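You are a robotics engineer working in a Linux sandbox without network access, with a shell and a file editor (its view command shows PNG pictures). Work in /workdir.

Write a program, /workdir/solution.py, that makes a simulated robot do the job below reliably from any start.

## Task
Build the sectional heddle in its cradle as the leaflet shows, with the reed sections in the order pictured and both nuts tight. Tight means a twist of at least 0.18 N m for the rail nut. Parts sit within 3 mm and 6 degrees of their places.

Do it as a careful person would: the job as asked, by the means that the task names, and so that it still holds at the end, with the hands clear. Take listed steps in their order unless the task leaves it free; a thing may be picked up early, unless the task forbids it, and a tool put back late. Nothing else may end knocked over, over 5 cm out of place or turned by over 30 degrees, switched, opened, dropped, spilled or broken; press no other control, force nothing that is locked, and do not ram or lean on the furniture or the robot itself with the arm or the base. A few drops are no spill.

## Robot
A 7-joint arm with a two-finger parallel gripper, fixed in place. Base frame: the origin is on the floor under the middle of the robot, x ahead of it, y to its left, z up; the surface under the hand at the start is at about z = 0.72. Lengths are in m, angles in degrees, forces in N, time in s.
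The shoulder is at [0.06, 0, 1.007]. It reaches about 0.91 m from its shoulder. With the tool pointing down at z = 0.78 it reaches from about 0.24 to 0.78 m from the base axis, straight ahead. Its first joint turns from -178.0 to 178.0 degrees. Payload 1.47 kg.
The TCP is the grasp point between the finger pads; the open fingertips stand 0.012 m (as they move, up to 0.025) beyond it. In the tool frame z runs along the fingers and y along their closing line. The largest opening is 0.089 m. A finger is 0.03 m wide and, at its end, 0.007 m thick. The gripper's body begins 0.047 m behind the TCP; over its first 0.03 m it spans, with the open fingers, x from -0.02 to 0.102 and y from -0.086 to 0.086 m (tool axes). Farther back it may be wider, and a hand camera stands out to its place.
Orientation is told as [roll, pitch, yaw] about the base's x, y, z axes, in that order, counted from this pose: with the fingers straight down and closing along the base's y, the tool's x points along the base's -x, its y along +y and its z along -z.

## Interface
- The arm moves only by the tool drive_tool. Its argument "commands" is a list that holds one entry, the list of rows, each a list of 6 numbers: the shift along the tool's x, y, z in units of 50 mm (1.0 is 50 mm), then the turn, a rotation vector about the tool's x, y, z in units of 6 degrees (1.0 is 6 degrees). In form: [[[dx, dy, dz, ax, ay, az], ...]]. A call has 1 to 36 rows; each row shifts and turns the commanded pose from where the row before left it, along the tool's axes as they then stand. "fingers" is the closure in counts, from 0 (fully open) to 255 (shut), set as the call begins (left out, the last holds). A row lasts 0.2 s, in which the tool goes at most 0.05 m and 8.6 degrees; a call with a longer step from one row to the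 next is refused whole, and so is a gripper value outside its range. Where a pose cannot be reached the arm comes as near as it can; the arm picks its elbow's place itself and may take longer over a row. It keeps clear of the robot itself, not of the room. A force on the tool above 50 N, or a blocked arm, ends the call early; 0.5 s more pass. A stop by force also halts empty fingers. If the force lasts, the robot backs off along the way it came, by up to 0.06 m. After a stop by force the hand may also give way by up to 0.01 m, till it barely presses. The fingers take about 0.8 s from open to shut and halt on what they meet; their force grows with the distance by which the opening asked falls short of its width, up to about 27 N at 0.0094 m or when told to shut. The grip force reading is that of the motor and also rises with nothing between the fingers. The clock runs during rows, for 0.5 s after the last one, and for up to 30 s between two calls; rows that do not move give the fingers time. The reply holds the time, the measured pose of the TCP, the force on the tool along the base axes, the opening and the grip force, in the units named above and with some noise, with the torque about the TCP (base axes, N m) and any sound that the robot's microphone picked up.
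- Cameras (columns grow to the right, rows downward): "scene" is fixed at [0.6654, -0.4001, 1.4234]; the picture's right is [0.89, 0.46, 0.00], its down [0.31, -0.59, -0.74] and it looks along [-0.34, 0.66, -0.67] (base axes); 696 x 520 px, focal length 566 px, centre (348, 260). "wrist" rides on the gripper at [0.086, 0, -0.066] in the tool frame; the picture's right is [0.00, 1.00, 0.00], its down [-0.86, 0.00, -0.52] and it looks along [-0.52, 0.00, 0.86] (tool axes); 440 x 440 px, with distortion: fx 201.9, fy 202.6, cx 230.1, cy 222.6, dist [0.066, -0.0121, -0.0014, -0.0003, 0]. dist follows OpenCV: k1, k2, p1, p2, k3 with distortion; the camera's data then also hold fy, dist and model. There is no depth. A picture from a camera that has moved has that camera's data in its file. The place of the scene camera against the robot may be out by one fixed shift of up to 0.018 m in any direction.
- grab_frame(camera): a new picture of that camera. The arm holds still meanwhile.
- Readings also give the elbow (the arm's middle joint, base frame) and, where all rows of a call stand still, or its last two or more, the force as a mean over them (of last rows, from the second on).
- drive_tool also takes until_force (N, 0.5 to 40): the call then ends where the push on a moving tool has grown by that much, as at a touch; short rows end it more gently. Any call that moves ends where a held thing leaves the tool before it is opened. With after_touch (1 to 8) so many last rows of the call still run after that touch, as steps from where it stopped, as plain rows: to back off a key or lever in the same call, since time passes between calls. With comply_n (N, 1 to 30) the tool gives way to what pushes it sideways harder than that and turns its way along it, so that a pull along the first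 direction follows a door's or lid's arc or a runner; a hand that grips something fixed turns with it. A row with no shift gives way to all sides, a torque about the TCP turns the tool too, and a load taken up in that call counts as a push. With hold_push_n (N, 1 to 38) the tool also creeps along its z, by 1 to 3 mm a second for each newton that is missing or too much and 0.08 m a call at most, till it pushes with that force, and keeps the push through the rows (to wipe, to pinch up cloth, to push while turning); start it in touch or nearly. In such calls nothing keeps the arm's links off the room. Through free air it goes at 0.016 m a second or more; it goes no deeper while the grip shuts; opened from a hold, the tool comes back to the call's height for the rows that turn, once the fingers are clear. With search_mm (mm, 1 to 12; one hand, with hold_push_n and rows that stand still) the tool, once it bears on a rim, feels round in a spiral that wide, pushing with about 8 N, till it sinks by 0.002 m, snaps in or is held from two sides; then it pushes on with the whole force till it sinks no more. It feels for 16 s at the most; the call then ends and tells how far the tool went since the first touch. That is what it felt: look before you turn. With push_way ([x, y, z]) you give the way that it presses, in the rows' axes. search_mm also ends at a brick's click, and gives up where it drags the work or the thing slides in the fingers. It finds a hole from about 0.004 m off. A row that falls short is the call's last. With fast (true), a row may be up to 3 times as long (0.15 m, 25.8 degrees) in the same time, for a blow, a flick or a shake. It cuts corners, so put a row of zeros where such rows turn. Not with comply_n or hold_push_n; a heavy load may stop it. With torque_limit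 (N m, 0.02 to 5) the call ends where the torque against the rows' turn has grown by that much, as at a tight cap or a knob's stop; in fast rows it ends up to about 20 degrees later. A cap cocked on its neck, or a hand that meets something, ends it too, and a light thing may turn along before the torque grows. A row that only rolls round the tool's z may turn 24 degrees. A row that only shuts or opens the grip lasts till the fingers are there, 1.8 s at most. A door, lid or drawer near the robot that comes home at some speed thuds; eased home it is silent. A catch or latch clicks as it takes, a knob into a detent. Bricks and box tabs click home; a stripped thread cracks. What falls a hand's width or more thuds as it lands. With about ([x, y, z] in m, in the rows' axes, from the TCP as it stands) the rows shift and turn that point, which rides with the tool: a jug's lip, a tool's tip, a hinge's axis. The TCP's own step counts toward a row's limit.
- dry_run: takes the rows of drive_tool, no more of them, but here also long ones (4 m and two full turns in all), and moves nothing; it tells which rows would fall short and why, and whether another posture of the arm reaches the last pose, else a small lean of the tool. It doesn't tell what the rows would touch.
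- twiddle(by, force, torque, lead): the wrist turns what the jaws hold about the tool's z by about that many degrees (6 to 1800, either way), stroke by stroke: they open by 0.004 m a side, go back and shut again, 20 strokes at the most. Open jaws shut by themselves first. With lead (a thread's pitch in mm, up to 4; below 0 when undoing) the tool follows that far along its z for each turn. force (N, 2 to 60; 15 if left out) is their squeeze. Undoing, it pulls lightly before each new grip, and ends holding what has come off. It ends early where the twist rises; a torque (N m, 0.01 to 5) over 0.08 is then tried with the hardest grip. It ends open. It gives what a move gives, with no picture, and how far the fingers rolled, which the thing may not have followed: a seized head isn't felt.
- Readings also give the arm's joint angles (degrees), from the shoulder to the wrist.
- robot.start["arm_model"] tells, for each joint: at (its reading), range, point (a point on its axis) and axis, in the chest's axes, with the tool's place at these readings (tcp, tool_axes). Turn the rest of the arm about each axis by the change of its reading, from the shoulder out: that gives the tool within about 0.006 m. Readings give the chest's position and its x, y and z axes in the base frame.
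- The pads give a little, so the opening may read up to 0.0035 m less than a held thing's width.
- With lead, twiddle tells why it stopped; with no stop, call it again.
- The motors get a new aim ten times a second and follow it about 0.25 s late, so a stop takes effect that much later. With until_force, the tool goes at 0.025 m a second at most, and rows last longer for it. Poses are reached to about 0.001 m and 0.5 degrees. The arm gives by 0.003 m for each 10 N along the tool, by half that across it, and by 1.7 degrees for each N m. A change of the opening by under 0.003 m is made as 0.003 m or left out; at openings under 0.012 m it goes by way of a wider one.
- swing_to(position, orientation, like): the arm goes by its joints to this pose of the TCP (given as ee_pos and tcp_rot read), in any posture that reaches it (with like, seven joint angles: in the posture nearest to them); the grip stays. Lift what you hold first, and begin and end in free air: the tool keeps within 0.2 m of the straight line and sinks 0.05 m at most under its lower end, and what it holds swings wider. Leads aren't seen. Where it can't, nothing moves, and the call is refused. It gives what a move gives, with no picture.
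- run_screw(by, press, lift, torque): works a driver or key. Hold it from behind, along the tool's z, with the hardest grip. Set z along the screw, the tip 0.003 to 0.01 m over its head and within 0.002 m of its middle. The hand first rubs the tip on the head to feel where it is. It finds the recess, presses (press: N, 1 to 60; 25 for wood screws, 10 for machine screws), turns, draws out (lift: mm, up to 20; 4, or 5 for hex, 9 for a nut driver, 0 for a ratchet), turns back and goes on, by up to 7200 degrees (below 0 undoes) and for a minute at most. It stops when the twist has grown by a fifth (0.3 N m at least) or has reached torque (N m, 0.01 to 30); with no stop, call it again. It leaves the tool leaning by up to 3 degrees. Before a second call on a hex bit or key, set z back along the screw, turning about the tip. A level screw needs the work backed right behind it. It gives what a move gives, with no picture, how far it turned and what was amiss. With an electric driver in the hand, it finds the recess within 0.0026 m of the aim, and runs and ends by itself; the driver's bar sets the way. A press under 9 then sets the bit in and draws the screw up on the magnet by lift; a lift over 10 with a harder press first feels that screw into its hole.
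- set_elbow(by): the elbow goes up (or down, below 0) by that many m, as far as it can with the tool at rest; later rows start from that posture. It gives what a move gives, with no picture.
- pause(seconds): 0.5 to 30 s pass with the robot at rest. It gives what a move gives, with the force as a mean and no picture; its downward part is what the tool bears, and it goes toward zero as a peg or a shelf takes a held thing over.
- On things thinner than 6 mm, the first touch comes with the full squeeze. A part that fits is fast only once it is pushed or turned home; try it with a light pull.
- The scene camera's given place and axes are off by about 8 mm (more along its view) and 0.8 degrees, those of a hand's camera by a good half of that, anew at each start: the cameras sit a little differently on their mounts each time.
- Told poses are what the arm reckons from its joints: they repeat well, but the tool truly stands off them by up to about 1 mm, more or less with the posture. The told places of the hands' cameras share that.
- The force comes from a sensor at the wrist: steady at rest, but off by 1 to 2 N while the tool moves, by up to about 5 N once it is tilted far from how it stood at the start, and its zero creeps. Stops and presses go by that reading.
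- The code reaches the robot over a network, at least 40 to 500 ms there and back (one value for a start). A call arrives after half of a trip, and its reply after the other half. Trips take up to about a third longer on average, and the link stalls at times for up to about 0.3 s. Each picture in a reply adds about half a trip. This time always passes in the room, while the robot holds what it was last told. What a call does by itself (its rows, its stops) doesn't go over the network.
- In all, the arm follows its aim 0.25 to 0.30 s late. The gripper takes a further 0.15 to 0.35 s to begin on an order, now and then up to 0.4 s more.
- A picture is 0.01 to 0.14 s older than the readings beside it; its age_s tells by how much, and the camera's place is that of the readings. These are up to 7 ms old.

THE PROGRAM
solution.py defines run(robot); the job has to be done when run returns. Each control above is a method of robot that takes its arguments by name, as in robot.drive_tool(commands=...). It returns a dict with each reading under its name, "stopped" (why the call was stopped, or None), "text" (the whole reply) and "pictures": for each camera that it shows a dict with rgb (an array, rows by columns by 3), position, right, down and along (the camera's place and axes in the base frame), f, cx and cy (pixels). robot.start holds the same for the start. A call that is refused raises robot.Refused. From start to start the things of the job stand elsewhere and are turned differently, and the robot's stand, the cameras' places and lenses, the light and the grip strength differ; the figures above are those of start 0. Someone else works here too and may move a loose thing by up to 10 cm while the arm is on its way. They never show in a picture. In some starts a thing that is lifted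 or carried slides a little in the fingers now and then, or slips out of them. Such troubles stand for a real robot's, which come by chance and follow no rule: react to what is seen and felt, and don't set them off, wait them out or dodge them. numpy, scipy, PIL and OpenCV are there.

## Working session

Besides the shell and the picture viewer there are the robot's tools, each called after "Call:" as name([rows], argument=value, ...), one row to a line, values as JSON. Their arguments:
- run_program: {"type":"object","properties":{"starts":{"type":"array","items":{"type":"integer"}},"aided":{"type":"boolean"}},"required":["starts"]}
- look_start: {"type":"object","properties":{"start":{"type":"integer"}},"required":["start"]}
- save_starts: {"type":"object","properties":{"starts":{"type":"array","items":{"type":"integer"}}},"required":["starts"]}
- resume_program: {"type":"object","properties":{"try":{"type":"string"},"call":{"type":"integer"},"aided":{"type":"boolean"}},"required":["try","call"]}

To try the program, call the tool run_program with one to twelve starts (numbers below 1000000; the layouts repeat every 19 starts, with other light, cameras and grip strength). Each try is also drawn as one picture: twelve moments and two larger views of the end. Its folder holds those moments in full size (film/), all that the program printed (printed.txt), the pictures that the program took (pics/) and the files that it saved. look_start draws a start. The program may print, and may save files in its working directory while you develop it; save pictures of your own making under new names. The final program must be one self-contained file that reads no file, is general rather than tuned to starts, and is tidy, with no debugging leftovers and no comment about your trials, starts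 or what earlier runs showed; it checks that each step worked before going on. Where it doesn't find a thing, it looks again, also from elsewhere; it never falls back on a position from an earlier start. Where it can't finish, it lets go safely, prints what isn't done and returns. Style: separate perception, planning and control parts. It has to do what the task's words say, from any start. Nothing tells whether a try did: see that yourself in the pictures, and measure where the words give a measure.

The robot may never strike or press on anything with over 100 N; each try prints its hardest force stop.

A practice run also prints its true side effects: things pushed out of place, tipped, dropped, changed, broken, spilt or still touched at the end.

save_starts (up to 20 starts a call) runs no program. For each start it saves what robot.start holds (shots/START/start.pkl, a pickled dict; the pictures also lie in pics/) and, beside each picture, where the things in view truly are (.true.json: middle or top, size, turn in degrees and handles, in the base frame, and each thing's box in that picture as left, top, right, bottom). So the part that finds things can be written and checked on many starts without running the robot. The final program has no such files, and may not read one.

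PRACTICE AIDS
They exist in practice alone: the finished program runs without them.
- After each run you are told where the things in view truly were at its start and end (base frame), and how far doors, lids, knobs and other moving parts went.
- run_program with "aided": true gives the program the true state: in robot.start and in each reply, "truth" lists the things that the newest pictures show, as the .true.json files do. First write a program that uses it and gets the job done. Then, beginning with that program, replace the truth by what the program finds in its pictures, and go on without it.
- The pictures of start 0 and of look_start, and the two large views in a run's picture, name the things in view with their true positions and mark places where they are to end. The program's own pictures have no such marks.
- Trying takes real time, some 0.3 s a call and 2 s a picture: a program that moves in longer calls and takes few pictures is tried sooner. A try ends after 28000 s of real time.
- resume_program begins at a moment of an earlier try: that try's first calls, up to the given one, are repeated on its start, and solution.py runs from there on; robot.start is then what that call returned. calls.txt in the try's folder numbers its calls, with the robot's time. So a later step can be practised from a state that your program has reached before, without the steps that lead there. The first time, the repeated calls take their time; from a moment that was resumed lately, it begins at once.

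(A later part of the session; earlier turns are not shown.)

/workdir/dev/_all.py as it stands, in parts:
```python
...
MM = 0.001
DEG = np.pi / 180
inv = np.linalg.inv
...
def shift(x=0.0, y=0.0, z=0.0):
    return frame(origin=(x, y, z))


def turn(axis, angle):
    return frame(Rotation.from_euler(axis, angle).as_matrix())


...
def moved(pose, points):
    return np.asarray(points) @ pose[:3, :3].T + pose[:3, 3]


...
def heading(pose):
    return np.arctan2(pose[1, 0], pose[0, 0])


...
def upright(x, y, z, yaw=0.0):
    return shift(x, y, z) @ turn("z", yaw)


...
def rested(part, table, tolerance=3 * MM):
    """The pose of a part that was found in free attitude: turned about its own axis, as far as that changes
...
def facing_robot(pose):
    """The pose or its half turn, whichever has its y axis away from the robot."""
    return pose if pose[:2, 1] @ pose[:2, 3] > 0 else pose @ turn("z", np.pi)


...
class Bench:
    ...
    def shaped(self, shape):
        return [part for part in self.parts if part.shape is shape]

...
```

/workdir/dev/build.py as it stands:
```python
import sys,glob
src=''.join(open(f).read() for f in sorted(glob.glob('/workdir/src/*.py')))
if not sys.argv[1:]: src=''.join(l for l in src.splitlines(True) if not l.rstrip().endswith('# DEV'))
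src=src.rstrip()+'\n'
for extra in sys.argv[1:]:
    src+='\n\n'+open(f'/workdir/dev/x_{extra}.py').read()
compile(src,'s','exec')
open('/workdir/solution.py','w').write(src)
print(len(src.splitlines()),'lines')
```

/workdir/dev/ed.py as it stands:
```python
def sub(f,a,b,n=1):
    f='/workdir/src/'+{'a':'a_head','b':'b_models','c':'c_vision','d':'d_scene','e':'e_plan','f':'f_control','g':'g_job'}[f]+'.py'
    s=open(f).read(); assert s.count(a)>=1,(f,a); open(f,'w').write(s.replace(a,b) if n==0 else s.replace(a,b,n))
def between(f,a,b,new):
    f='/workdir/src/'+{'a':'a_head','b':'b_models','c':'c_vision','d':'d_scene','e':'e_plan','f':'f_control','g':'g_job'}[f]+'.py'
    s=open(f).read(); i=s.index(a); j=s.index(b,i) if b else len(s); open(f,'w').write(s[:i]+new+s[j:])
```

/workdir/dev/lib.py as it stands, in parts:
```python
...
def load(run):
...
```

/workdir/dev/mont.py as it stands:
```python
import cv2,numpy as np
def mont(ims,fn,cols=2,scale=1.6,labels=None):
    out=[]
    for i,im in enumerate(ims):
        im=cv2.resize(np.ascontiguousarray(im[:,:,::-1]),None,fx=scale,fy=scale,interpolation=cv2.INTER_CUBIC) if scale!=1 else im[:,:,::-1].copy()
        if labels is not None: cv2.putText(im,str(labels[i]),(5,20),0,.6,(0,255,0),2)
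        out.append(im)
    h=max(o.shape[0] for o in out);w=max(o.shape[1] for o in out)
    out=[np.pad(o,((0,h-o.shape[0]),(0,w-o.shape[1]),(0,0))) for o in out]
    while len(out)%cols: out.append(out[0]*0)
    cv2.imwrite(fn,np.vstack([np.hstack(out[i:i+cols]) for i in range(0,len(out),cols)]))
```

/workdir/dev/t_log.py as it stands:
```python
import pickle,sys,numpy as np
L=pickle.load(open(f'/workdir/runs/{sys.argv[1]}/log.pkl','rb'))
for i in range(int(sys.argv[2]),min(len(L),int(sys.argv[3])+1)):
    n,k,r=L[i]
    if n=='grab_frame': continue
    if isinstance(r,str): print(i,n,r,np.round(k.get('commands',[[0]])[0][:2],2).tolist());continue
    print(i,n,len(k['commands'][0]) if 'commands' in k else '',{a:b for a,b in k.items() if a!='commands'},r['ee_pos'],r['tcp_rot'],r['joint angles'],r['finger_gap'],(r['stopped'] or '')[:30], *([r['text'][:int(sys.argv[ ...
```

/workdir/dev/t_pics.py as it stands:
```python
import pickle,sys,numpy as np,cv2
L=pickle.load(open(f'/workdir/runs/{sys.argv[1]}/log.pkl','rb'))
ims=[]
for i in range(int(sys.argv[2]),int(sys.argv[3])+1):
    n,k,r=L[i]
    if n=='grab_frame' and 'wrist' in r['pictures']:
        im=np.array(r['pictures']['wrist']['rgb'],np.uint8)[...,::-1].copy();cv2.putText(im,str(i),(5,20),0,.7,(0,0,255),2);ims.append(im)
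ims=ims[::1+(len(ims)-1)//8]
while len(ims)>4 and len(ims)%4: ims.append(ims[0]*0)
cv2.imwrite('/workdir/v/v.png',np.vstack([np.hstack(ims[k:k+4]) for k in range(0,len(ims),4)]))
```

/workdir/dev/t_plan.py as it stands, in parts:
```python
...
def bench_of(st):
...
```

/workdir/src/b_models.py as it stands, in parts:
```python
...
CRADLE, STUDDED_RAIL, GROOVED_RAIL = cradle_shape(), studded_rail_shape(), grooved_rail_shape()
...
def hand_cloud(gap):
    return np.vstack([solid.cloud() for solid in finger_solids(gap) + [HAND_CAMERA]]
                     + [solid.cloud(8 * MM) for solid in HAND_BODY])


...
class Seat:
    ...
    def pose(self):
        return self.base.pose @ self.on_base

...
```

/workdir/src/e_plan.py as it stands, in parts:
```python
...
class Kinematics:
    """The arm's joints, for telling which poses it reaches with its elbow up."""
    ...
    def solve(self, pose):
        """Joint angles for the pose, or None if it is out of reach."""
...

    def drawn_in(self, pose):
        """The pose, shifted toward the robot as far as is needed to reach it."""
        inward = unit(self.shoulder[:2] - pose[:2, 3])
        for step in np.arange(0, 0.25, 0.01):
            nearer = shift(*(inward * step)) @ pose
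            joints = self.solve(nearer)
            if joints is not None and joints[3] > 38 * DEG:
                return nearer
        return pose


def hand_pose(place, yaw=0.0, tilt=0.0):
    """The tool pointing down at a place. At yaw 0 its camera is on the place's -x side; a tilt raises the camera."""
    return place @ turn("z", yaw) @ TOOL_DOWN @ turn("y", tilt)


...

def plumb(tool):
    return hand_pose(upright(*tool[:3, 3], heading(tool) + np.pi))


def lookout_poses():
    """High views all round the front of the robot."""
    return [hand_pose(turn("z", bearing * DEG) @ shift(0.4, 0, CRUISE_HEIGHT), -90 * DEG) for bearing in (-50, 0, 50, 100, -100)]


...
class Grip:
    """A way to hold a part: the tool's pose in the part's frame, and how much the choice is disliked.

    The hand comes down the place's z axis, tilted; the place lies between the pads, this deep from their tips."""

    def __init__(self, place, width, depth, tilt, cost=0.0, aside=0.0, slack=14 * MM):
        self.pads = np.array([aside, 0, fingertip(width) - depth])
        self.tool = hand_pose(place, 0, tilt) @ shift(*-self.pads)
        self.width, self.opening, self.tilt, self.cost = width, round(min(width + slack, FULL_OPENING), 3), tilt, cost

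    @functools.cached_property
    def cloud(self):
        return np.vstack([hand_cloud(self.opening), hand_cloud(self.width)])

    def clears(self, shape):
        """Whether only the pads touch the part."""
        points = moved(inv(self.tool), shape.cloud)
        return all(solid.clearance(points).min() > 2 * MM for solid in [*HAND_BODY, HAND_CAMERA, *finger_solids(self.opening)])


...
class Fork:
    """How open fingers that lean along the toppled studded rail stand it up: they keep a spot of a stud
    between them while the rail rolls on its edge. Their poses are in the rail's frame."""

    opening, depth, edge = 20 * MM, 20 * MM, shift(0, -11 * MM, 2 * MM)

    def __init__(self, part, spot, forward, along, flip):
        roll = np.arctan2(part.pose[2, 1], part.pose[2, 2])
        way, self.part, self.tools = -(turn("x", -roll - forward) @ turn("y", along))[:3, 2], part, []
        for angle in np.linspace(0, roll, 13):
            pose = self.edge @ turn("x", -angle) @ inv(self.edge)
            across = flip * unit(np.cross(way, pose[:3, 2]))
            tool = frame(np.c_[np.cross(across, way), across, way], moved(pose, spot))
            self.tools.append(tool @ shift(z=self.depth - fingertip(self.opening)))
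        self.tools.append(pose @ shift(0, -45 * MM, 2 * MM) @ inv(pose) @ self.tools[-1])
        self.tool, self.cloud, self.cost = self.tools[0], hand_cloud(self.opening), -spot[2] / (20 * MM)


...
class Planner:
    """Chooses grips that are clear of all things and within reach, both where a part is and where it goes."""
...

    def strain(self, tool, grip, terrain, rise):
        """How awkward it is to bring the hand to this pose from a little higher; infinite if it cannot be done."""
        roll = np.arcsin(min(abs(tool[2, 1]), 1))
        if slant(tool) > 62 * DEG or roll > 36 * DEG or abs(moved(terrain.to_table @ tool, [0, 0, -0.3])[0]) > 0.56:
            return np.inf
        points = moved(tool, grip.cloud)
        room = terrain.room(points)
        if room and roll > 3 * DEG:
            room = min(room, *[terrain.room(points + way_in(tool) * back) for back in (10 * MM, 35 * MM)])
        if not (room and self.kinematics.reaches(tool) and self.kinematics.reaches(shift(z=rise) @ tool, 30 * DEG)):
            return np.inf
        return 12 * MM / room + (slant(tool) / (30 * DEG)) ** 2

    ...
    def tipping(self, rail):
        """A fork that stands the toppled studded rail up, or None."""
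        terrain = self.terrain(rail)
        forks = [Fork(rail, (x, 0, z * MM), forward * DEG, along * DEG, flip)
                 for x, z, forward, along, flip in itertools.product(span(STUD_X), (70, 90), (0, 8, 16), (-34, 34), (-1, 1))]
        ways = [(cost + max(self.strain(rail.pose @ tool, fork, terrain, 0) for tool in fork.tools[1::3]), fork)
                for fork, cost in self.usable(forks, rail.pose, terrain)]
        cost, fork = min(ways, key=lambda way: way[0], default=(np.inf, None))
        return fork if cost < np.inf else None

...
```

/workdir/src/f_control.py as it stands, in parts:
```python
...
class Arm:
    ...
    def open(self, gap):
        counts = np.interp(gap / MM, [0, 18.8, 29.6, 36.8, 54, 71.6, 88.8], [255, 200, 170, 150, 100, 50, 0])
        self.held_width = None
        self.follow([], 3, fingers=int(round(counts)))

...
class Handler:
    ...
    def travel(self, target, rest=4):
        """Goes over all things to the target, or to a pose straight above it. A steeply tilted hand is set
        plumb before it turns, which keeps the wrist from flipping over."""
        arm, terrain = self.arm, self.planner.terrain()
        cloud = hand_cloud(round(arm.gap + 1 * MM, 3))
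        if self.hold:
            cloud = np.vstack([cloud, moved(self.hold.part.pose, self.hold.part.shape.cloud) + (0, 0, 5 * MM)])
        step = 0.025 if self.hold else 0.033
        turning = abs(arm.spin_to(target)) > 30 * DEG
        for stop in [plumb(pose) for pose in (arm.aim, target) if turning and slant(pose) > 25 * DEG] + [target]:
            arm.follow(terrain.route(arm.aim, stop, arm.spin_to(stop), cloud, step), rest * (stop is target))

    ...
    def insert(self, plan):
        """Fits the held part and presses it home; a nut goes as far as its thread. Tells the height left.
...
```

```bash
cd /workdir && grep -v "^   hold\|^   confirm" runs/027_start2/out.txt | cut -c1-260; cd dev && python3 t_log.py 027_start2 30 55 200
```

```text
   elbow [58.0, 26.7, 38.3, 93.7, -17.9, 65.7, 55.5] [0.122, 0.16, 1.2499] [0.0674, 0.5763, 0.9299]
   elbow [65.5, 24.6, 28.8, 93.9, -12.9, 64.7, 52.4] [0.1049, 0.1599, 1.254] [0.0669, 0.5767, 0.9297] 203.8
leaflet 0.14486718329691972 101 105
survey 29 [-0.2   5.45 -0.17  0.24  0.05 -0.  ]
[('cradle', 0, 0, 0, 0.74), ('grooved rail', 41, -133, 0, 0.87), ('leaflet', 0, 145, 0, 0.0), ('white reed', 265, 90, 3, 0.67, 15, 34), ('rack', 265, -22, 0, 0.74), ('rack', -265, -22, 0, 0.74), ('post', -370, 30, 0, 0.8), ('post', 370, 30, 0, 0.71), ('nut', 4
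relocating 29 [-0.36 -0.1 ]
   grip nut 136 0 14 [ 2.41  4.17 30.45] to [-360.02  -99.95    0.35   -0.04    0.02   -0.  ]
   closed 0.0259 [ 0.16 -0.15  0.24  0.22  0.35  0.02]
   [41] drive_tool stopped: stopped in row 6: the force on the tool changed by as much as was asked; the commanded pose now lies on the row's line, as far along as the tool got F=[0.5, -0.3, 0.7]
   shows nut 0.73 [ 0.69 -0.09 -0.06 -0.02 -0.01 -0.  ] 
studded rail 263.9 46
fallen [-15.25  43.58  12.47  -0.03 105.04 146.14]
   elbow [15.8, 66.0, 61.9, 98.3, -42.4, 30.2, -149.6] [0.315, 0.12, 1.1041] [0.2553, 0.6275, 0.7961]
   elbow [27.3, 51.6, 46.1, 100.9, -5.8, 23.0, -172.9] [0.267, 0.1491, 1.1609] [0.2553, 0.6272, 0.7953] 280.6
Setback: the part is not in the fingers.
55
   elbow [49.4, 19.0, 43.3, 105.0, -14.9, 61.6, 53.1] [0.118, 0.1229, 1.2721] [0.0793, 0.5356, 0.9288]
   elbow [66.1, 15.6, 24.1, 105.1, -7.3, 60.8, 47.9] [0.091, 0.123, 1.276] [0.0795, 0.5356, 0.9295] 355.7
survey 85 [-0.35  5.21 -0.3   0.19  0.11  0.01]
[('cradle', 0, 0, 0, 0.74), ('leaflet', 0, 145, 0, 0.0), ('white reed', 265, 90, 3, 0.67, 15, 34), ('rack', 265, -22, -1, 0.74), ('rack', -265, -22, -1, 0.74), ('post', -370, 30, -1, 0.8), ('post', 370, 30, 0, 0.71), ('nut', 421, 16, -1, 0.87), ('blue reed', 2
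studded rail 355.7 85
fallen [ -37.34   52.7    10.61    0.93  -96.59 -150.9 ]
   elbow [21.7, 63.4, 58.6, 94.6, -34.6, 30.3, -156.7] [0.2981, 0.1429, 1.1142] [0.2422, 0.6478, 0.8028]
   elbow [30.3, 53.3, 46.4, 96.3, -8.5, 25.8, -173.0] [0.262, 0.1619, 1.1528] [0.2422, 0.6478, 0.8028] 398.1
   [94] drive_tool stopped: stopped in row 2: the force on the tool changed by as much as was asked; the commanded pose now lies on the row's line, as far along as the tool got F=[1.0, -0.7, 0.5]
Setback: the arm falls short of its aim.
97
   elbow [57.3, 27.4, 39.9, 93.5, -18.8, 65.7, 56.5] [0.124, 0.162, 1.2491] [0.0625, 0.5779, 0.9298]
   elbow [63.7, 25.4, 31.6, 93.7, -14.3, 64.8, 53.7] [0.1092, 0.1609, 1.2529] [0.0626, 0.578, 0.9298] 477.5
survey 127 [-0.24  4.96 -0.33  0.15  0.07  0.01]
[('cradle', 0, 0, 0, 0.74), ('leaflet', 0, 145, 0, 0.0), ('white reed', 265, 90, 3, 0.67, 15, 34), ('rack', 265, -22, 0, 0.74), ('rack', -265, -22, 0, 0.74), ('post', -370, 30, 1, 0.8), ('post', 370, 30, -1, 0.71), ('nut', 421, 17, -1, 0.87), ('blue reed', 265
studded rail 477.5 127
   grip studded rail 180 180 0 [ 0.    0.   39.42] to [-0.03 -0.01  7.88  0.03 -0.04 -0.01]
   elbow [33.8, 35.8, 38.1, 103.8, -27.4, 50.9, -49.7] [0.212, 0.1409, 1.22] [0.2798, 0.5165, 0.8056]
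   elbow [62.2, 29.4, 5.2, 104.9, -3.2, 46.7, -65.4] [0.144, 0.1699, 1.237] [0.2802, 0.5165, 0.8059] 498.4
   closed 0.0259 [-0.12 -0.04 -0.14 -0.18  0.12 -0.27]
   miss [-0.36  0.3   0.17  0.05 -0.11  0.24]
   miss [-0.32  0.36  0.26  0.07 -0.11  0.2 ]
   miss [ 0.13 -0.83 -0.64  0.03 -0.09 -0.23]
   miss [ 0.6   0.46 -0.24  0.02 -0.09 -0.26]
   miss [-0.18 -0.03  0.14  0.1  -0.09  0.22]
   miss [-0.15  0.    0.14  0.06 -0.1   0.26]
   left [ 0.3  -0.31  5.35  0.04 -0.02  0.19] [0.2, -0.4, -1.6] [0.02, 0.07, -0.05]
   [154] drive_tool stopped: stopped in row 3: the force on the tool changed by as much as was asked; the commanded pose now lies on the row's line, as far along as the tool got F=[0.3, -0.3, -1.9]
   left [ 0.36 -0.11  0.53  0.08  0.1   0.15] [0.3, -0.3, -1.9] [0.02, 0.09, -0.07]
   shows studded rail 0.84 [ 0.44 -0.05  0.5  -0.28  0.2   0.01] 
The heddle is built and tight.
30 drive_tool 16 {} [0.0991, 0.7726, 0.7958] [0.0, 13.6, -88.5] [77.2, 72.5, 27.8, 38.4, -28.6, 59.6, 3.7] 0.0396  time: 239.6
ee_pos: [0.0991, 0.7726, 0.7958]
tcp_rot: [0.0, 13.6, -88.5]
wrist_force: [0.6, -0.7, -0.1]
mean force: [0.71, -0.54, -0.29]
ft_torque: [0.12, 0.08, 0.01]
finger_gap: 0.0396
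grip_force: 0.
32 drive_tool 5 {} [0.099, 0.773, 0.786] [-0.3, 14.3, -88.6] [76.4, 72.3, 27.8, 40.9, -28.8, 57.0, 4.1] 0.0396  time: 241.5
ee_pos: [0.099, 0.773, 0.786]
tcp_rot: [-0.3, 14.3, -88.6]
wrist_force: [0.2, -0.7, -0.5]
ft_torque: [0.13, 0.04, 0.01]
finger_gap: 0.0396
grip_force: 0.1
joint angles: [76.4, 72.3, 27.8, 
33 drive_tool 8 {'until_force': 6} [0.0984, 0.7732, 0.748] [-0.3, 14.3, -88.6] [77.1, 76.3, 26.9, 39.3, -28.9, 54.2, 4.0] 0.0396  time: 243.8
ee_pos: [0.0984, 0.7732, 0.748]
tcp_rot: [-0.3, 14.3, -88.6]
wrist_force: [0.6, -0.7, 0.1]
ft_torque: [0.1, 0.08, 0.01]
finger_gap: 0.0396
grip_force: 0.1
joint angles: [77.1, 76.3, 26.9, 
34 drive_tool 5 {'fingers': 255} [0.0989, 0.7732, 0.7482] [-0.3, 14.3, -88.6] [77.1, 76.3, 26.9, 39.4, -29.0, 54.2, 4.0] 0.0259  time: 246.0
ee_pos: [0.0989, 0.7732, 0.7482]
tcp_rot: [-0.3, 14.3, -88.6]
wrist_force: [0.7, -0.4, 0.2]
mean force: [0.81, -0.55, 0.11]
ft_torque: [0.07, 0.07, 0.01]
finger_gap: 0.0259
grip_force: 27.
36 drive_tool 9 {} [0.099, 0.7736, 0.7788] [-0.3, 14.3, -88.6] [76.8, 73.2, 27.3, 40.1, -28.4, 56.6, 3.9] 0.0259  time: 248.9
ee_pos: [0.099, 0.7736, 0.7788]
tcp_rot: [-0.3, 14.3, -88.6]
wrist_force: [0.4, -0.7, -0.9]
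mean force: [0.41, -0.61, -0.79]
ft_torque: [0.13, 0.05, 0.01]
finger_gap: 0.0259
grip_force: 28
38 drive_tool 26 {} [-0.0524, 0.6318, 0.7745] [0.2, 13.0, 135.3] [99.8, 57.4, 4.8, 60.5, -11.2, 73.7, 151.7] 0.0259  time: 255.2
ee_pos: [-0.0524, 0.6318, 0.7745]
tcp_rot: [0.2, 13.0, 135.3]
wrist_force: [0.2, -0.5, -0.1]
mean force: [0.22, -0.48, -0.1]
ft_torque: [0.08, 0.03, 0.01]
finger_gap: 0.0259
grip_force: 27
40 drive_tool 1 {} [-0.0522, 0.6318, 0.7744] [0.2, 13.0, 134.8] [99.8, 57.5, 4.7, 60.4, -11.1, 73.8, 152.1] 0.0259  time: 256.4
ee_pos: [-0.0522, 0.6318, 0.7744]
tcp_rot: [0.2, 13.0, 134.8]
wrist_force: [0.5, -0.4, -0.2]
ft_torque: [0.06, 0.08, -0.01]
finger_gap: 0.0259
grip_force: 28.2
joint angles: [99.8, 57.5, 4
41 drive_tool 6 {'until_force': 4} [-0.0522, 0.6315, 0.7482] [0.2, 13.0, 134.8] [99.9, 59.7, 4.5, 60.7, -11.2, 71.3, 152.4] 0.0259 stopped in row 6: the force on time: 258.4
ee_pos: [-0.0522, 0.6315, 0.7482]
tcp_rot: [0.2, 13.0, 134.8]
wrist_force: [0.5, -0.3, 0.7]
ft_torque: [0.08, 0.09, -0.02]
finger_gap: 0.0259
grip_force: 27.5
joint angles: [99.9, 59.7, 4.
42 drive_tool 1 {} [-0.0523, 0.6313, 0.7492] [0.2, 13.0, 134.8] [99.9, 59.6, 4.5, 60.7, -11.2, 71.4, 152.4] 0.0259  time: 259.3
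ee_pos: [-0.0523, 0.6313, 0.7492]
tcp_rot: [0.2, 13.0, 134.8]
wrist_force: [0.5, -0.3, 0.1]
ft_torque: [0.06, 0.08, -0.03]
finger_gap: 0.0259
grip_force: 28.4
joint angles: [99.9, 59.6, 4.
43 drive_tool 3 {'fingers': 141} [-0.0523, 0.6314, 0.7493] [0.2, 13.0, 134.8] [99.9, 59.6, 4.5, 60.7, -11.2, 71.4, 152.4] 0.04  time: 261.2
ee_pos: [-0.0523, 0.6314, 0.7493]
tcp_rot: [0.2, 13.0, 134.8]
wrist_force: [0.5, -0.1, 0.4]
mean force: [0.55, -0.23, 0.28]
ft_torque: [0.01, 0.07, -0.02]
finger_gap: 0.04
grip_force: 0.1

44 drive_tool 10 {} [-0.0522, 0.6315, 0.7939] [0.2, 13.0, 134.8] [99.9, 55.8, 4.6, 60.0, -10.8, 75.8, 151.8] 0.04  time: 263.9
ee_pos: [-0.0522, 0.6315, 0.7939]
tcp_rot: [0.2, 13.0, 134.8]
wrist_force: [0.4, -0.1, 0.4]
mean force: [0.4, -0.2, 0.36]
ft_torque: [0.02, 0.06, -0.02]
finger_gap: 0.04
grip_force: 0.1
jo
46 drive_tool 3 {'fingers': 197} [-0.0522, 0.6315, 0.7938] [0.2, 13.0, 134.8] [99.9, 55.8, 4.6, 60.0, -10.8, 75.8, 151.8] 0.02  time: 266.1
ee_pos: [-0.0522, 0.6315, 0.7938]
tcp_rot: [0.2, 13.0, 134.8]
wrist_force: [0.4, -0.1, 0.2]
mean force: [0.41, -0.16, 0.31]
ft_torque: [0.02, 0.07, -0.02]
finger_gap: 0.02
grip_force: 0.0

47 drive_tool 36 {} [0.2244, 0.6275, 0.8053] [0.3, 1.1, 22.0] [46.1, 55.1, 44.6, 75.9, -38.2, 64.8, -107.7] 0.02  time: 274.2
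ee_pos: [0.2244, 0.6275, 0.8053]
tcp_rot: [0.3, 1.1, 22.0]
wrist_force: [0.6, -0.4, 0.3]
ft_torque: [0.07, 0.09, -0.02]
finger_gap: 0.02
grip_force: 0.1
joint angles: [46.1, 55.1, 44.6, 75
48 drive_tool 5 {} [0.2558, 0.6269, 0.8049] [0.3, -0.2, 50.3] [42.9, 57.6, 47.6, 73.7, -42.7, 66.3, -136.8] 0.02  time: 275.9
ee_pos: [0.2558, 0.6269, 0.8049]
tcp_rot: [0.3, -0.2, 50.3]
wrist_force: [0.3, -0.5, -0.2]
ft_torque: [0.08, 0.04, -0.02]
finger_gap: 0.02
grip_force: 0.1
joint angles: [42.9, 57.6, 47.6, 
49 drive_tool 13 {} [0.2553, 0.6275, 0.7961] [33.4, -11.4, 50.1] [15.8, 66.0, 61.9, 98.3, -42.4, 30.2, -149.6] 0.02  time: 279.2
ee_pos: [0.2553, 0.6275, 0.7961]
tcp_rot: [33.4, -11.4, 50.1]
wrist_force: [0.7, -0.3, -0.4]
mean force: [0.58, -0.36, -0.32]
ft_torque: [0.07, 0.1, 0.02]
finger_gap: 0.02
grip_force: 0.0

50 set_elbow  {'by': 0.3} [0.2553, 0.6272, 0.7953] [33.4, -11.4, 50.1] [27.3, 51.6, 46.1, 100.9, -5.8, 23.0, -172.9] 0.02  time: 280.6
ee_pos: [0.2553, 0.6272, 0.7953]
tcp_rot: [33.4, -11.4, 50.1]
wrist_force: [0.7, -0.2, -0.4]
ft_torque: [0.06, 0.1, 0.02]
finger_gap: 0.02
grip_force: 0.2
joint angles: [27.3, 51.6, 46.1, 
52 drive_tool 4 {} [0.2509, 0.63, 0.7879] [33.4, -11.5, 50.1] [25.9, 54.7, 48.4, 100.4, -13.4, 22.6, -167.7] 0.02  time: 282.4
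ee_pos: [0.2509, 0.63, 0.7879]
tcp_rot: [33.4, -11.5, 50.1]
wrist_force: [0.6, -0.1, -0.5]
ft_torque: [0.06, 0.09, 0.02]
finger_gap: 0.02
grip_force: 0.1
joint angles: [25.9, 54.7, 48.4, 1
53 drive_tool 32 {'until_force': 8} [0.1948, 0.5993, 0.7943] [12.4, -32.7, 101.0] [4.4, 96.3, 86.7, 107.2, -89.1, 54.8, -175.4] 0.02  time: 288.9
ee_pos: [0.1948, 0.5993, 0.7943]
tcp_rot: [12.4, -32.7, 101.0]
wrist_force: [0.4, -0.5, -0.3]
ft_torque: [0.1, 0.07, -0.02]
finger_gap: 0.02
grip_force: 0.1
joint angles: [4.4, 96.3, 86.7,
54 drive_tool 5 {'fingers': 255} [0.1946, 0.5993, 0.7942] [12.4, -32.7, 101.0] [4.5, 96.2, 86.7, 107.2, -89.0, 54.7, -175.4] 0.0  time: 290.9
ee_pos: [0.1946, 0.5993, 0.7942]
tcp_rot: [12.4, -32.7, 101.0]
wrist_force: [0.6, -0.6, -0.6]
mean force: [0.58, -0.6, -0.47]
ft_torque: [0.13, 0.09, 0.0]
finger_gap: 0.0
grip_force: 22.5

55 drive_tool 3 {'fingers': 203} [0.1946, 0.5993, 0.7942] [12.4, -32.7, 101.0] [4.5, 96.2, 86.7, 107.2, -89.0, 54.7, -175.4] 0.018  time: 292.8
ee_pos: [0.1946, 0.5993, 0.7942]
tcp_rot: [12.4, -32.7, 101.0]
wrist_force: [0.5, -0.5, -0.5]
mean force: [0.45, -0.58, -0.54]
ft_torque: [0.11, 0.08, -0.01]
finger_gap: 0.018
grip_force: 
```

View /workdir/runs/027_start2/film.png

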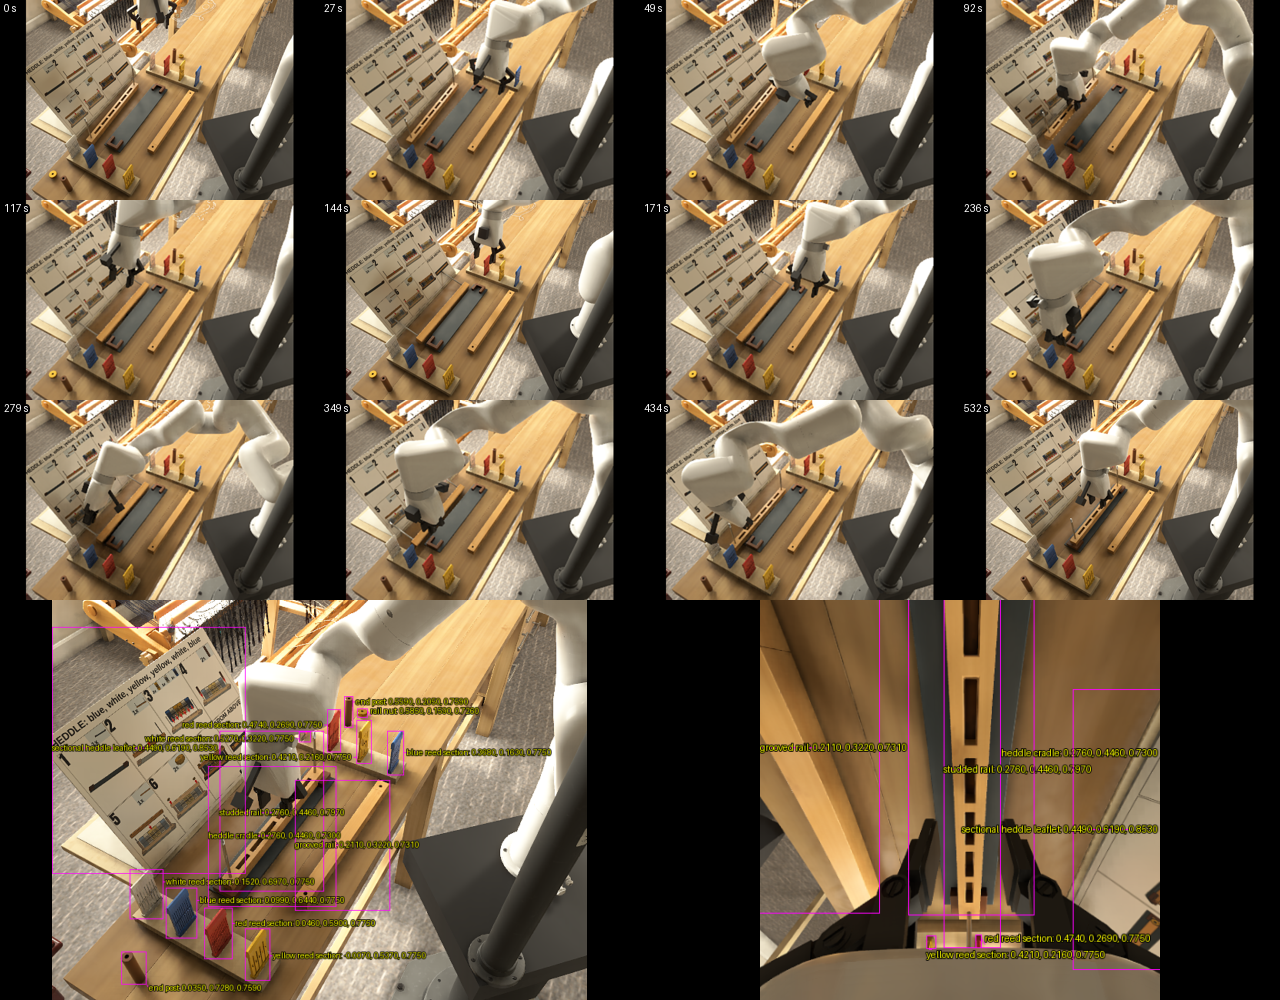

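```bash
cd /workdir/dev && cat > /tmp/t3.py <<'EOF'
import sys; sys.path.insert(0,'/workdir/dev')
from lib import *
arm,L,V=load(sys.argv[1])
o=None
for i,(n,k,r) in enumerate(L):
    if isinstance(r,dict):
        for t in r.get('truth',[]):
            if t['name']=='heddle cradle' and o is None: o=facing_robot(upright(*t['centre'][:2],.72,t['yaw']*DEG))
last=None
for i,(n,k,r) in enumerate(L):
    if isinstance(r,dict):
        for t in r.get('truth',[]):
            if t['name']==sys.argv[2]:
                s=str((moved(inv(o),t['centre'])/MM).round())+str({k:v for k,v in t.items() if k not in('centre','box','name')})
                if s!=last: print(i,s)
                last=s
for i in map(int,sys.argv[3:]):
    r=L[i][2];print(i,L[i][0],moved(inv(o),r['ee_pos'])/MM,r['tcp_rot'],r['joint angles'],r['wrist_force'],r['finger_gap'],r['stopped'])
EOF
python3 /tmp/t3.py 027_start2 'studded rail' 52 53 54 91 92 93 94 95 96 97; grep -n "confirm studded\|^fallen" ../runs/027_start2/out.txt; python3 t_pics.py 027_start2 51 51; cp ../v/v.png /tmp/a.png
```

```text
0 [-16. 109.  33.]{'size': [0.34, 0.026, 0.139], 'yaw': -45.0, 'tilt': 72, 'foot_top_z': [0.719, 0.788]}
53 [-33.  76.  67.]{'size': [0.34, 0.026, 0.139], 'yaw': -44.0, 'tilt': 27, 'foot_top_z': [0.719, 0.855]}
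54 [-39. 115.  39.]{'size': [0.34, 0.026, 0.139], 'yaw': -44.0, 'tilt': 66, 'foot_top_z': [0.719, 0.799]}
91 [-48.  76.  67.]{'size': [0.34, 0.026, 0.139], 'yaw': -43.0, 'tilt': 26, 'foot_top_z': [0.719, 0.856]}
92 [-49.  67.  70.]{'size': [0.34, 0.026, 0.139], 'yaw': -45.0, 'tilt': 12, 'foot_top_z': [0.72, 0.861]}
94 [-48.  68.  70.]{'size': [0.34, 0.026, 0.139], 'yaw': -45.0, 'tilt': 12, 'foot_top_z': [0.72, 0.861]}
95 [-49.  60.  70.]{'size': [0.34, 0.026, 0.139], 'yaw': -45.0, 'tilt': 6, 'foot_top_z': [0.72, 0.861]}
96 [-47.  62.  70.]{'size': [0.34, 0.026, 0.139], 'yaw': -45.0, 'tilt': 7, 'foot_top_z': [0.72, 0.861]}
98 [-47.  53.  69.]{'size': [0.34, 0.026, 0.139], 'yaw': -45.0, 'tilt': 0, 'foot_top_z': [0.72, 0.859]}
133 [-47.  53.  70.]{'size': [0.34, 0.026, 0.139], 'yaw': -45.0, 'tilt': 0, 'foot_top_z': [0.72, 0.859]}
135 [-47.  53. 100.]{'size': [0.34, 0.026, 0.139], 'yaw': -45.0, 'tilt': 0, 'foot_top_z': [0.75, 0.889]}
137 [ -0.   0. 117.]{'size': [0.34, 0.026, 0.139], 'yaw': -45.0, 'tilt': 1, 'foot_top_z': [0.766, 0.909]}
139 [ -1.   0. 113.]{'size': [0.34, 0.026, 0.139], 'yaw': -45.0, 'tilt': 1, 'foot_top_z': [0.762, 0.903]}
140 [-1.  0. 94.]{'size': [0.34, 0.026, 0.139], 'yaw': -45.0, 'tilt': 1, 'foot_top_z': [0.743, 0.884]}
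141 [-1.  0. 94.]{'size': [0.34, 0.026, 0.139], 'yaw': -45.0, 'tilt': 1, 'foot_top_z': [0.743, 0.885]}
144 [-1. -1. 93.]{'size': [0.34, 0.026, 0.139], 'yaw': -45.0, 'tilt': 1, 'foot_top_z': [0.742, 0.884]}
148 [-2. -1. 94.]{'size': [0.34, 0.026, 0.139], 'yaw': -45.0, 'tilt': 1, 'foot_top_z': [0.743, 0.884]}
152 [-1. -1. 82.]{'size': [0.34, 0.026, 0.139], 'yaw': -45.0, 'tilt': 0, 'foot_top_z': [0.732, 0.872]}
154 [-1. -1. 78.]{'size': [0.34, 0.026, 0.139], 'yaw': -45.0, 'tilt': 0, 'foot_top_z': [0.728, 0.867]}
156 [-0.  0. 77.]{'size': [0.34, 0.026, 0.139], 'yaw': -45.0, 'tilt': 0, 'foot_top_z': [0.728, 0.867]}
52 drive_tool [-147.86  112.36   67.9 ] [33.4, -11.5, 50.1] [25.9, 54.7, 48.4, 100.4, -13.4, 22.6, -167.7] [0.6, -0.1, -0.5] 0.02 None
53 drive_tool [-165.82   50.98   74.3 ] [12.4, -32.7, 101.0] [4.4, 96.3, 86.7, 107.2, -89.1, 54.8, -175.4] [0.4, -0.5, -0.3] 0.02 None
54 drive_tool [-165.96   50.84   74.2 ] [12.4, -32.7, 101.0] [4.5, 96.2, 86.7, 107.2, -89.0, 54.7, -175.4] [0.6, -0.6, -0.6] 0.0 None
91 drive_tool [-187.88   59.89   73.4 ] [13.1, -32.7, 100.8] [8.9, 98.7, 88.7, 102.8, -90.3, 56.6, -175.4] [0.3, -0.3, -0.3] 0.0209 None
92 drive_tool [-187.67   60.1    73.8 ] [13.0, -32.7, 100.9] [8.9, 98.5, 88.6, 102.8, -90.2, 56.5, -175.4] [0.2, 0.6, 1.0] 0.0056 None
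93 drive_tool [-187.67   60.1    73.8 ] [12.9, -32.7, 100.9] [8.9, 98.5, 88.6, 102.8, -90.2, 56.5, -175.4] [0.2, 0.8, 1.1] 0.0056 None
94 drive_tool [-187.17   60.17   73.7 ] [13.1, -32.8, 100.7] [8.8, 98.4, 88.5, 102.8, -90.0, 56.3, -175.5] [1.0, -0.7, 0.5] 0.0056 stopped in row 2: the force on the tool changed by as much as was asked; the commanded pose now lies on the row's line, as far along as the tool got
95 drive_tool [-187.52   59.54   73.5 ] [12.6, -32.6, 101.0] [8.9, 98.1, 88.3, 102.9, -90.3, 56.4, -175.2] [0.4, -0.5, -0.4] 0.02 None
96 drive_tool [-184.13   66.19  112.5 ] [12.6, -32.6, 101.0] [9.2, 97.7, 93.8, 102.3, -88.6, 61.6, -175.5] [0.4, -0.4, -0.7] 0.02 None
97 drive_tool [-184.27   66.04  112.6 ] [12.6, -32.6, 101.0] [9.2, 97.7, 93.8, 102.3, -88.6, 61.5, -175.5] [0.4, -0.3, -0.7] 0.02 None
16:fallen [-15.25  43.58  12.47  -0.03 105.04 146.14]
19:   confirm studded rail 0.63 [ 0.05 -0.05  0.16 -0.    0.04  0.02] 
20:   confirm studded rail 0.63 [ 0.17 -0.04  0.13 -0.01  0.03  0.02] wide
48:fallen [ -37.34   52.7    10.61    0.93  -96.59 -150.9 ]
51:   confirm studded rail 0.7 [ 0.12  0.28 -0.61 -0.   -0.1  -0.04] 
82:   confirm studded rail 0.81 [-0.26  0.08 -0.01 -0.    0.01  0.01] 
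```

View /workdir/v/v.png

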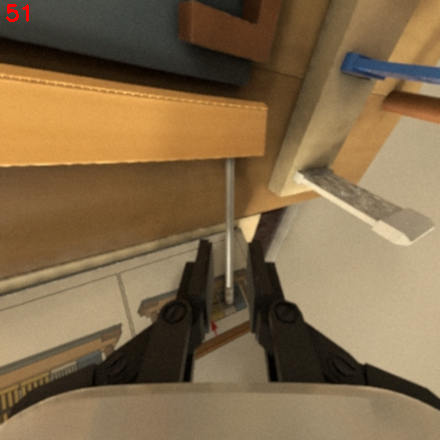

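```bash
cd /workdir && grep -n "plumb(" src/*.py; cat > /tmp/e1.py <<'EOF'
import sys; sys.path.insert(0,'/workdir/dev')
from ed import *
between('e','def plumb(tool):','def lookout_poses','')
sub('e','''    def drawn_in(self, pose):''','''    def plumb(self, pose):
        """The hand at the same place and pointing down, with the last joint as it is."""
        joints, out = self.solve(pose), pose[:2, 3] - self.shoulder[:2]
        yaw = heading(pose) if joints is None else np.arctan2(out[1], out[0]) - joints[6]
        return hand_pose(upright(*pose[:3, 3], yaw + np.pi))

    def drawn_in(self, pose):''')
sub('f','[plumb(pose) for pose in','[arm.kinematics.plumb(pose) for pose in')
sub('e','''    def strain(self, tool, grip, terrain, rise):''','''    def strain(self, tool, grip, terrain, rise):''')
sub('e','roll > 36 * DEG or','roll > grip.most_roll or')
sub('e','''    The hand comes down the place's z axis, tilted; the place lies between the pads, this deep from their tips."""
''','''    The hand comes down the place's z axis, tilted; the place lies between the pads, this deep from their tips."""

    most_roll = 36 * DEG
''')
sub('e','''    opening, depth, edge = 20 * MM, 20 * MM, shift(0, -11 * MM, 2 * MM)
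''','''    opening, depth, edge, most_roll = 20 * MM, 22 * MM, shift(0, -11 * MM, 2 * MM), 55 * DEG
''')
sub('e','''self.tool, self.cloud, self.cost = self.tools[0], hand_cloud(self.opening), -spot[2] / (20 * MM)''','''self.tool, self.cloud, self.cost = self.tools[0], hand_cloud(self.opening), -spot[2] / (20 * MM) - abs(along) / (3 * DEG)''')
sub('e','(70, 90), (0, 8, 16), (-34, 34), (-1, 1))]','(70, 80, 90), (0, 12, 24), (-50, -40, 40, 50), (-1, 1))]')
EOF
python3 /tmp/e1.py; cat > dev/t_tip.py <<'EOF'
from lib import *
from t_plan import bench_of
for st in range(19):
    kin=Kinematics(pickle.load(open(f'/workdir/shots/{st}/start.pkl','rb')));out=[]
    for v,z,ang in (43,12.5,-71),(52,11,-66),(30,20,-70):
        b=bench_of(st);o=b.origin;p=b.shaped(STUDDED_RAIL)[0]
        p.pose=o@shift(0,v*MM,z*MM)@turn('x',ang*DEG);p.pose=rested(p,o)
        pl=Planner(kin,b);t0=time.time();t=pl.tipping(p)
        if not t: out.append('none');continue
        T=[p.pose@x for x in (t.tools[0],t.tools[-2])]
        out.append('u%d z%d d%s j6 %d>%d j7 %d>%d (%d)'%(*moved(inv(o)@T[1],[0,0,0])[[0,2]]/MM,(inv(o)@T[0])[:3,2],*[kin.solve(x)[5]/DEG for x in T],*[kin.solve(x)[6]/DEG for x in T],kin.solve(kin.plumb(T[0]))[6]/DEG))
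    print(st,'%.1f'%(time.time()-t0),' | '.join(out),flush=True)
EOF
cd dev; python3 t_tip.py
```

```text
src/e_plan.py:71:def plumb(tool):
src/f_control.py:186:        for stop in [plumb(pose) for pose in (arm.aim, target) if turning and slant(pose) > 25 * DEG] + [target]:
0 1.3 u-151 z72 d[-0.77  0.13 -0.63] j6 55>54 j7 113>40 (113) | u-151 z71 d[-0.77  0.13 -0.63] j6 56>55 j7 110>41 (110) | u-151 z100 d[-0.77  0.13 -0.63] j6 56>55 j7 114>42 (114)Traceback (most recent call last):
  File "/workdir/dev/t_tip.py", line 11, in <module>
    out.append('u%d z%d d%s j6 %d>%d j7 %d>%d (%d)'%(*moved(inv(o)@T[1],[0,0,0])[[0,2]]/MM,(inv(o)@T[0])[:3,2],*[kin.solve(x)[5]/DEG for x in T],*[kin.solve(x)[6]/DEG for x in T],kin.solve(kin.plumb(T[0]))[6]/DEG))
                                                                                                                                                                                   ~~~~~~~~~~~~~~~~~~~~~~~~~~^^^
TypeError: 'NoneType' object is not subscriptable
```

```bash
cd /workdir && cat > /tmp/e1.py <<'EOF'
import sys; sys.path.insert(0,'/workdir/dev')
from ed import *
sub('e','''        """The hand at the same place and pointing down, with the last joint as it is."""''','''        """The hand pointing down, as near to the pose as it gets and with the last joint as it is there."""''')
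sub('e','return hand_pose(upright(*pose[:3, 3], yaw + np.pi))','return self.drawn_in(hand_pose(upright(*pose[:3, 3], yaw + np.pi)))')
EOF
python3 /tmp/e1.py; cd dev; python3 t_tip.py; cd ..; python3 dev/build.py seed rec res one
```

```text
0 1.4 u-151 z72 d[-0.77  0.13 -0.63] j6 55>54 j7 113>40 (113) | u-151 z71 d[-0.77  0.13 -0.63] j6 56>55 j7 110>41 (110) | u-151 z100 d[-0.77  0.13 -0.63] j6 56>55 j7 114>42 (114)
1 1.3 u-151 z72 d[-0.77  0.13 -0.63] j6 51>48 j7 133>56 (133) | u-151 z71 d[-0.77  0.13 -0.63] j6 52>48 j7 130>57 (130) | u-151 z100 d[-0.77  0.13 -0.63] j6 52>48 j7 134>57 (134)
2 1.3 u-151 z72 d[-0.77  0.13 -0.63] j6 43>41 j7 120>46 (120) | u-151 z71 d[-0.77  0.13 -0.63] j6 43>41 j7 117>47 (117) | u-151 z100 d[-0.77  0.13 -0.63] j6 44>41 j7 121>48 (121)
3 1.3 u-151 z72 d[-0.77  0.13 -0.63] j6 44>42 j7 109>37 (109) | u-151 z71 d[-0.77  0.13 -0.63] j6 44>43 j7 106>38 (106) | u-151 z100 d[-0.77  0.13 -0.63] j6 44>42 j7 111>41 (111)
4 1.3 u-151 z72 d[-0.77  0.13 -0.63] j6 52>51 j7 114>41 (114) | u-151 z71 d[-0.77  0.13 -0.63] j6 53>51 j7 111>42 (111) | u-151 z100 d[-0.77  0.13 -0.63] j6 53>52 j7 115>43 (115)
5 1.2 u-151 z72 d[-0.77  0.13 -0.63] j6 48>46 j7 124>49 (124) | u-151 z71 d[-0.77  0.13 -0.63] j6 49>46 j7 122>50 (122) | u-151 z100 d[-0.77  0.13 -0.63] j6 49>46 j7 126>51 (126)
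6 1.3 u-151 z72 d[-0.77  0.13 -0.63] j6 44>42 j7 109>37 (109) | u-151 z71 d[-0.77  0.13 -0.63] j6 44>43 j7 106>38 (106) | u-151 z100 d[-0.77  0.13 -0.63] j6 44>42 j7 111>41 (111)
7 1.3 u-151 z72 d[-0.77  0.13 -0.63] j6 55>54 j7 113>40 (113) | u-151 z71 d[-0.77  0.13 -0.63] j6 56>55 j7 110>41 (110) | u-151 z100 d[-0.77  0.13 -0.63] j6 56>55 j7 114>42 (114)
8 1.3 u-151 z72 d[-0.77  0.13 -0.63] j6 56>56 j7 105>33 (105) | u-151 z71 d[-0.77  0.13 -0.63] j6 56>56 j7 102>34 (102) | u-151 z100 d[-0.77  0.13 -0.63] j6 57>57 j7 106>36 (106)
9 1.3 u-151 z72 d[-0.77  0.13 -0.63] j6 48>46 j7 124>49 (124) | u-151 z71 d[-0.77  0.13 -0.63] j6 49>46 j7 122>50 (122) | u-151 z100 d[-0.77  0.13 -0.63] j6 49>46 j7 126>51 (126)
10 1.3 u-151 z72 d[-0.77  0.13 -0.63] j6 51>49 j7 122>47 (122) | u-151 z71 d[-0.77  0.13 -0.63] j6 52>49 j7 119>48 (119) | u-151 z100 d[-0.77  0.13 -0.63] j6 52>49 j7 123>49 (123)
11 1.2 u-151 z72 d[-0.77  0.13 -0.63] j6 43>41 j7 120>46 (120) | u-151 z71 d[-0.77  0.13 -0.63] j6 43>41 j7 117>47 (117) | u-151 z100 d[-0.77  0.13 -0.63] j6 44>41 j7 121>48 (121)
12 1.4 u-151 z72 d[-0.77  0.13 -0.63] j6 53>53 j7 105>34 (105) | u-151 z71 d[-0.77  0.13 -0.63] j6 53>53 j7 103>34 (103) | u-151 z100 d[-0.77  0.13 -0.63] j6 53>53 j7 107>37 (107)
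13 1.3 u-151 z72 d[-0.77  0.13 -0.63] j6 51>49 j7 122>47 (122) | u-151 z71 d[-0.77  0.13 -0.63] j6 52>49 j7 119>48 (119) | u-151 z100 d[-0.77  0.13 -0.63] j6 52>49 j7 123>49 (123)
14 1.3 u-151 z72 d[-0.77  0.13 -0.63] j6 52>51 j7 114>41 (114) | u-151 z71 d[-0.77  0.13 -0.63] j6 53>51 j7 111>42 (111) | u-151 z100 d[-0.77  0.13 -0.63] j6 53>52 j7 115>43 (115)
15 1.3 u-151 z72 d[-0.77  0.13 -0.63] j6 54>51 j7 130>53 (130) | u-151 z71 d[-0.77  0.13 -0.63] j6 55>52 j7 127>54 (127) | u-151 z100 d[-0.77  0.13 -0.63] j6 55>51 j7 131>55 (131)
16 1.3 u-151 z72 d[-0.77  0.13 -0.63] j6 57>54 j7 128>52 (128) | u-151 z71 d[-0.77  0.13 -0.63] j6 58>55 j7 125>53 (125) | u-151 z100 d[-0.77  0.13 -0.63] j6 58>55 j7 129>53 (129)
17 1.3 u-151 z72 d[-0.77  0.13 -0.63] j6 51>49 j7 122>47 (122) | u-151 z71 d[-0.77  0.13 -0.63] j6 52>49 j7 119>48 (119) | u-151 z100 d[-0.77  0.13 -0.63] j6 52>49 j7 123>49 (123)
18 1.3 u-151 z72 d[-0.77  0.13 -0.63] j6 43>41 j7 120>46 (120) | u-151 z71 d[-0.77  0.13 -0.63] j6 43>41 j7 117>47 (117) | u-151 z100 d[-0.77  0.13 -0.63] j6 44>41 j7 121>48 (121)
2348 lines
```

Call:
resume_program(try="014_start2", call=60, aided=true)

```text
start 2: the program ran to its end; ended at 545 s after 188 calls; force stops 0; side effects: none; picture: runs/028_start2/film.png
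truly, at the start (base frame, m): studded rail middle [0.313, 0.535, 0.789], turned -42.0 degrees; blue reed section middle [0.099, 0.644, 0.775], turned -45.0 degrees; white reed section middle [0.527, 0.322, 0.775], turned -45.0 degrees; yellow reed section middle [-0.007, 0.537, 0.775], turned -45.0 degrees; yellow reed section middle [0.421, 0.216, 0.775], turned -45.0 degrees; white reed section middle [0.152, 0.697, 0.775], turned -45.0 degrees; blue reed section middle [0.368, 0.163, 0.775], turned -45.0 degrees; end post middle [0.035, 0.728, 0.759], turned -45.0 degrees; end post middle [0.559, 0.205, 0.759], turned -45.0 degrees; grooved rail middle [0.211, 0.322, 0.731], turned -46.0 degrees; rail nut middle [0.099, 0.778, 0.726], turned 93.0 degrees; rail nut middle [0.585, 0.159, 0.726], turned -112.0 degrees; red reed section middle [0.474, 0.269, 0.775], turned -45.0 degrees; heddle cradle middle [0.276, 0.446, 0.73], turned -45.0 degrees; sectional heddle leaflet middle [0.448, 0.618, 0.853], turned -45.0 degrees
truly, at the end (base frame, m): studded rail middle [0.276, 0.446, 0.797], turned -45.0 degrees; blue reed section middle [0.099, 0.644, 0.775], turned -45.0 degrees; yellow reed section middle [-0.007, 0.537, 0.775], turned -45.0 degrees; yellow reed section middle [0.421, 0.216, 0.775], turned -45.0 degrees; white reed section middle [0.152, 0.697, 0.775], turned -45.0 degrees; blue reed section middle [0.368, 0.163, 0.775], turned -45.0 degrees; end post middle [0.035, 0.728, 0.759], turned -45.0 degrees; end post middle [0.559, 0.205, 0.759], turned -45.0 degrees; grooved rail middle [0.211, 0.322, 0.731], turned -46.0 degrees; rail nut middle [0.089, 0.513, 0.726], turned -169.0 degrees; rail nut middle [0.585, 0.159, 0.726], turned -112.0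 degrees; heddle cradle middle [0.276, 0.446, 0.73], turned -45.0 degrees; sectional heddle leaflet middle [0.449, 0.619, 0.853], turned -45.0 degrees; red reed section middle [0.474, 0.269, 0.775], turned -45.0 degrees; red reed section middle [0.046, 0.59, 0.775], turned -45.0 degrees
Setback: the studded rail had to be stood up. | Setback: the studded rail does not go home. | The heddle is built and tight.
cpu 90.908958022 calls 187
```

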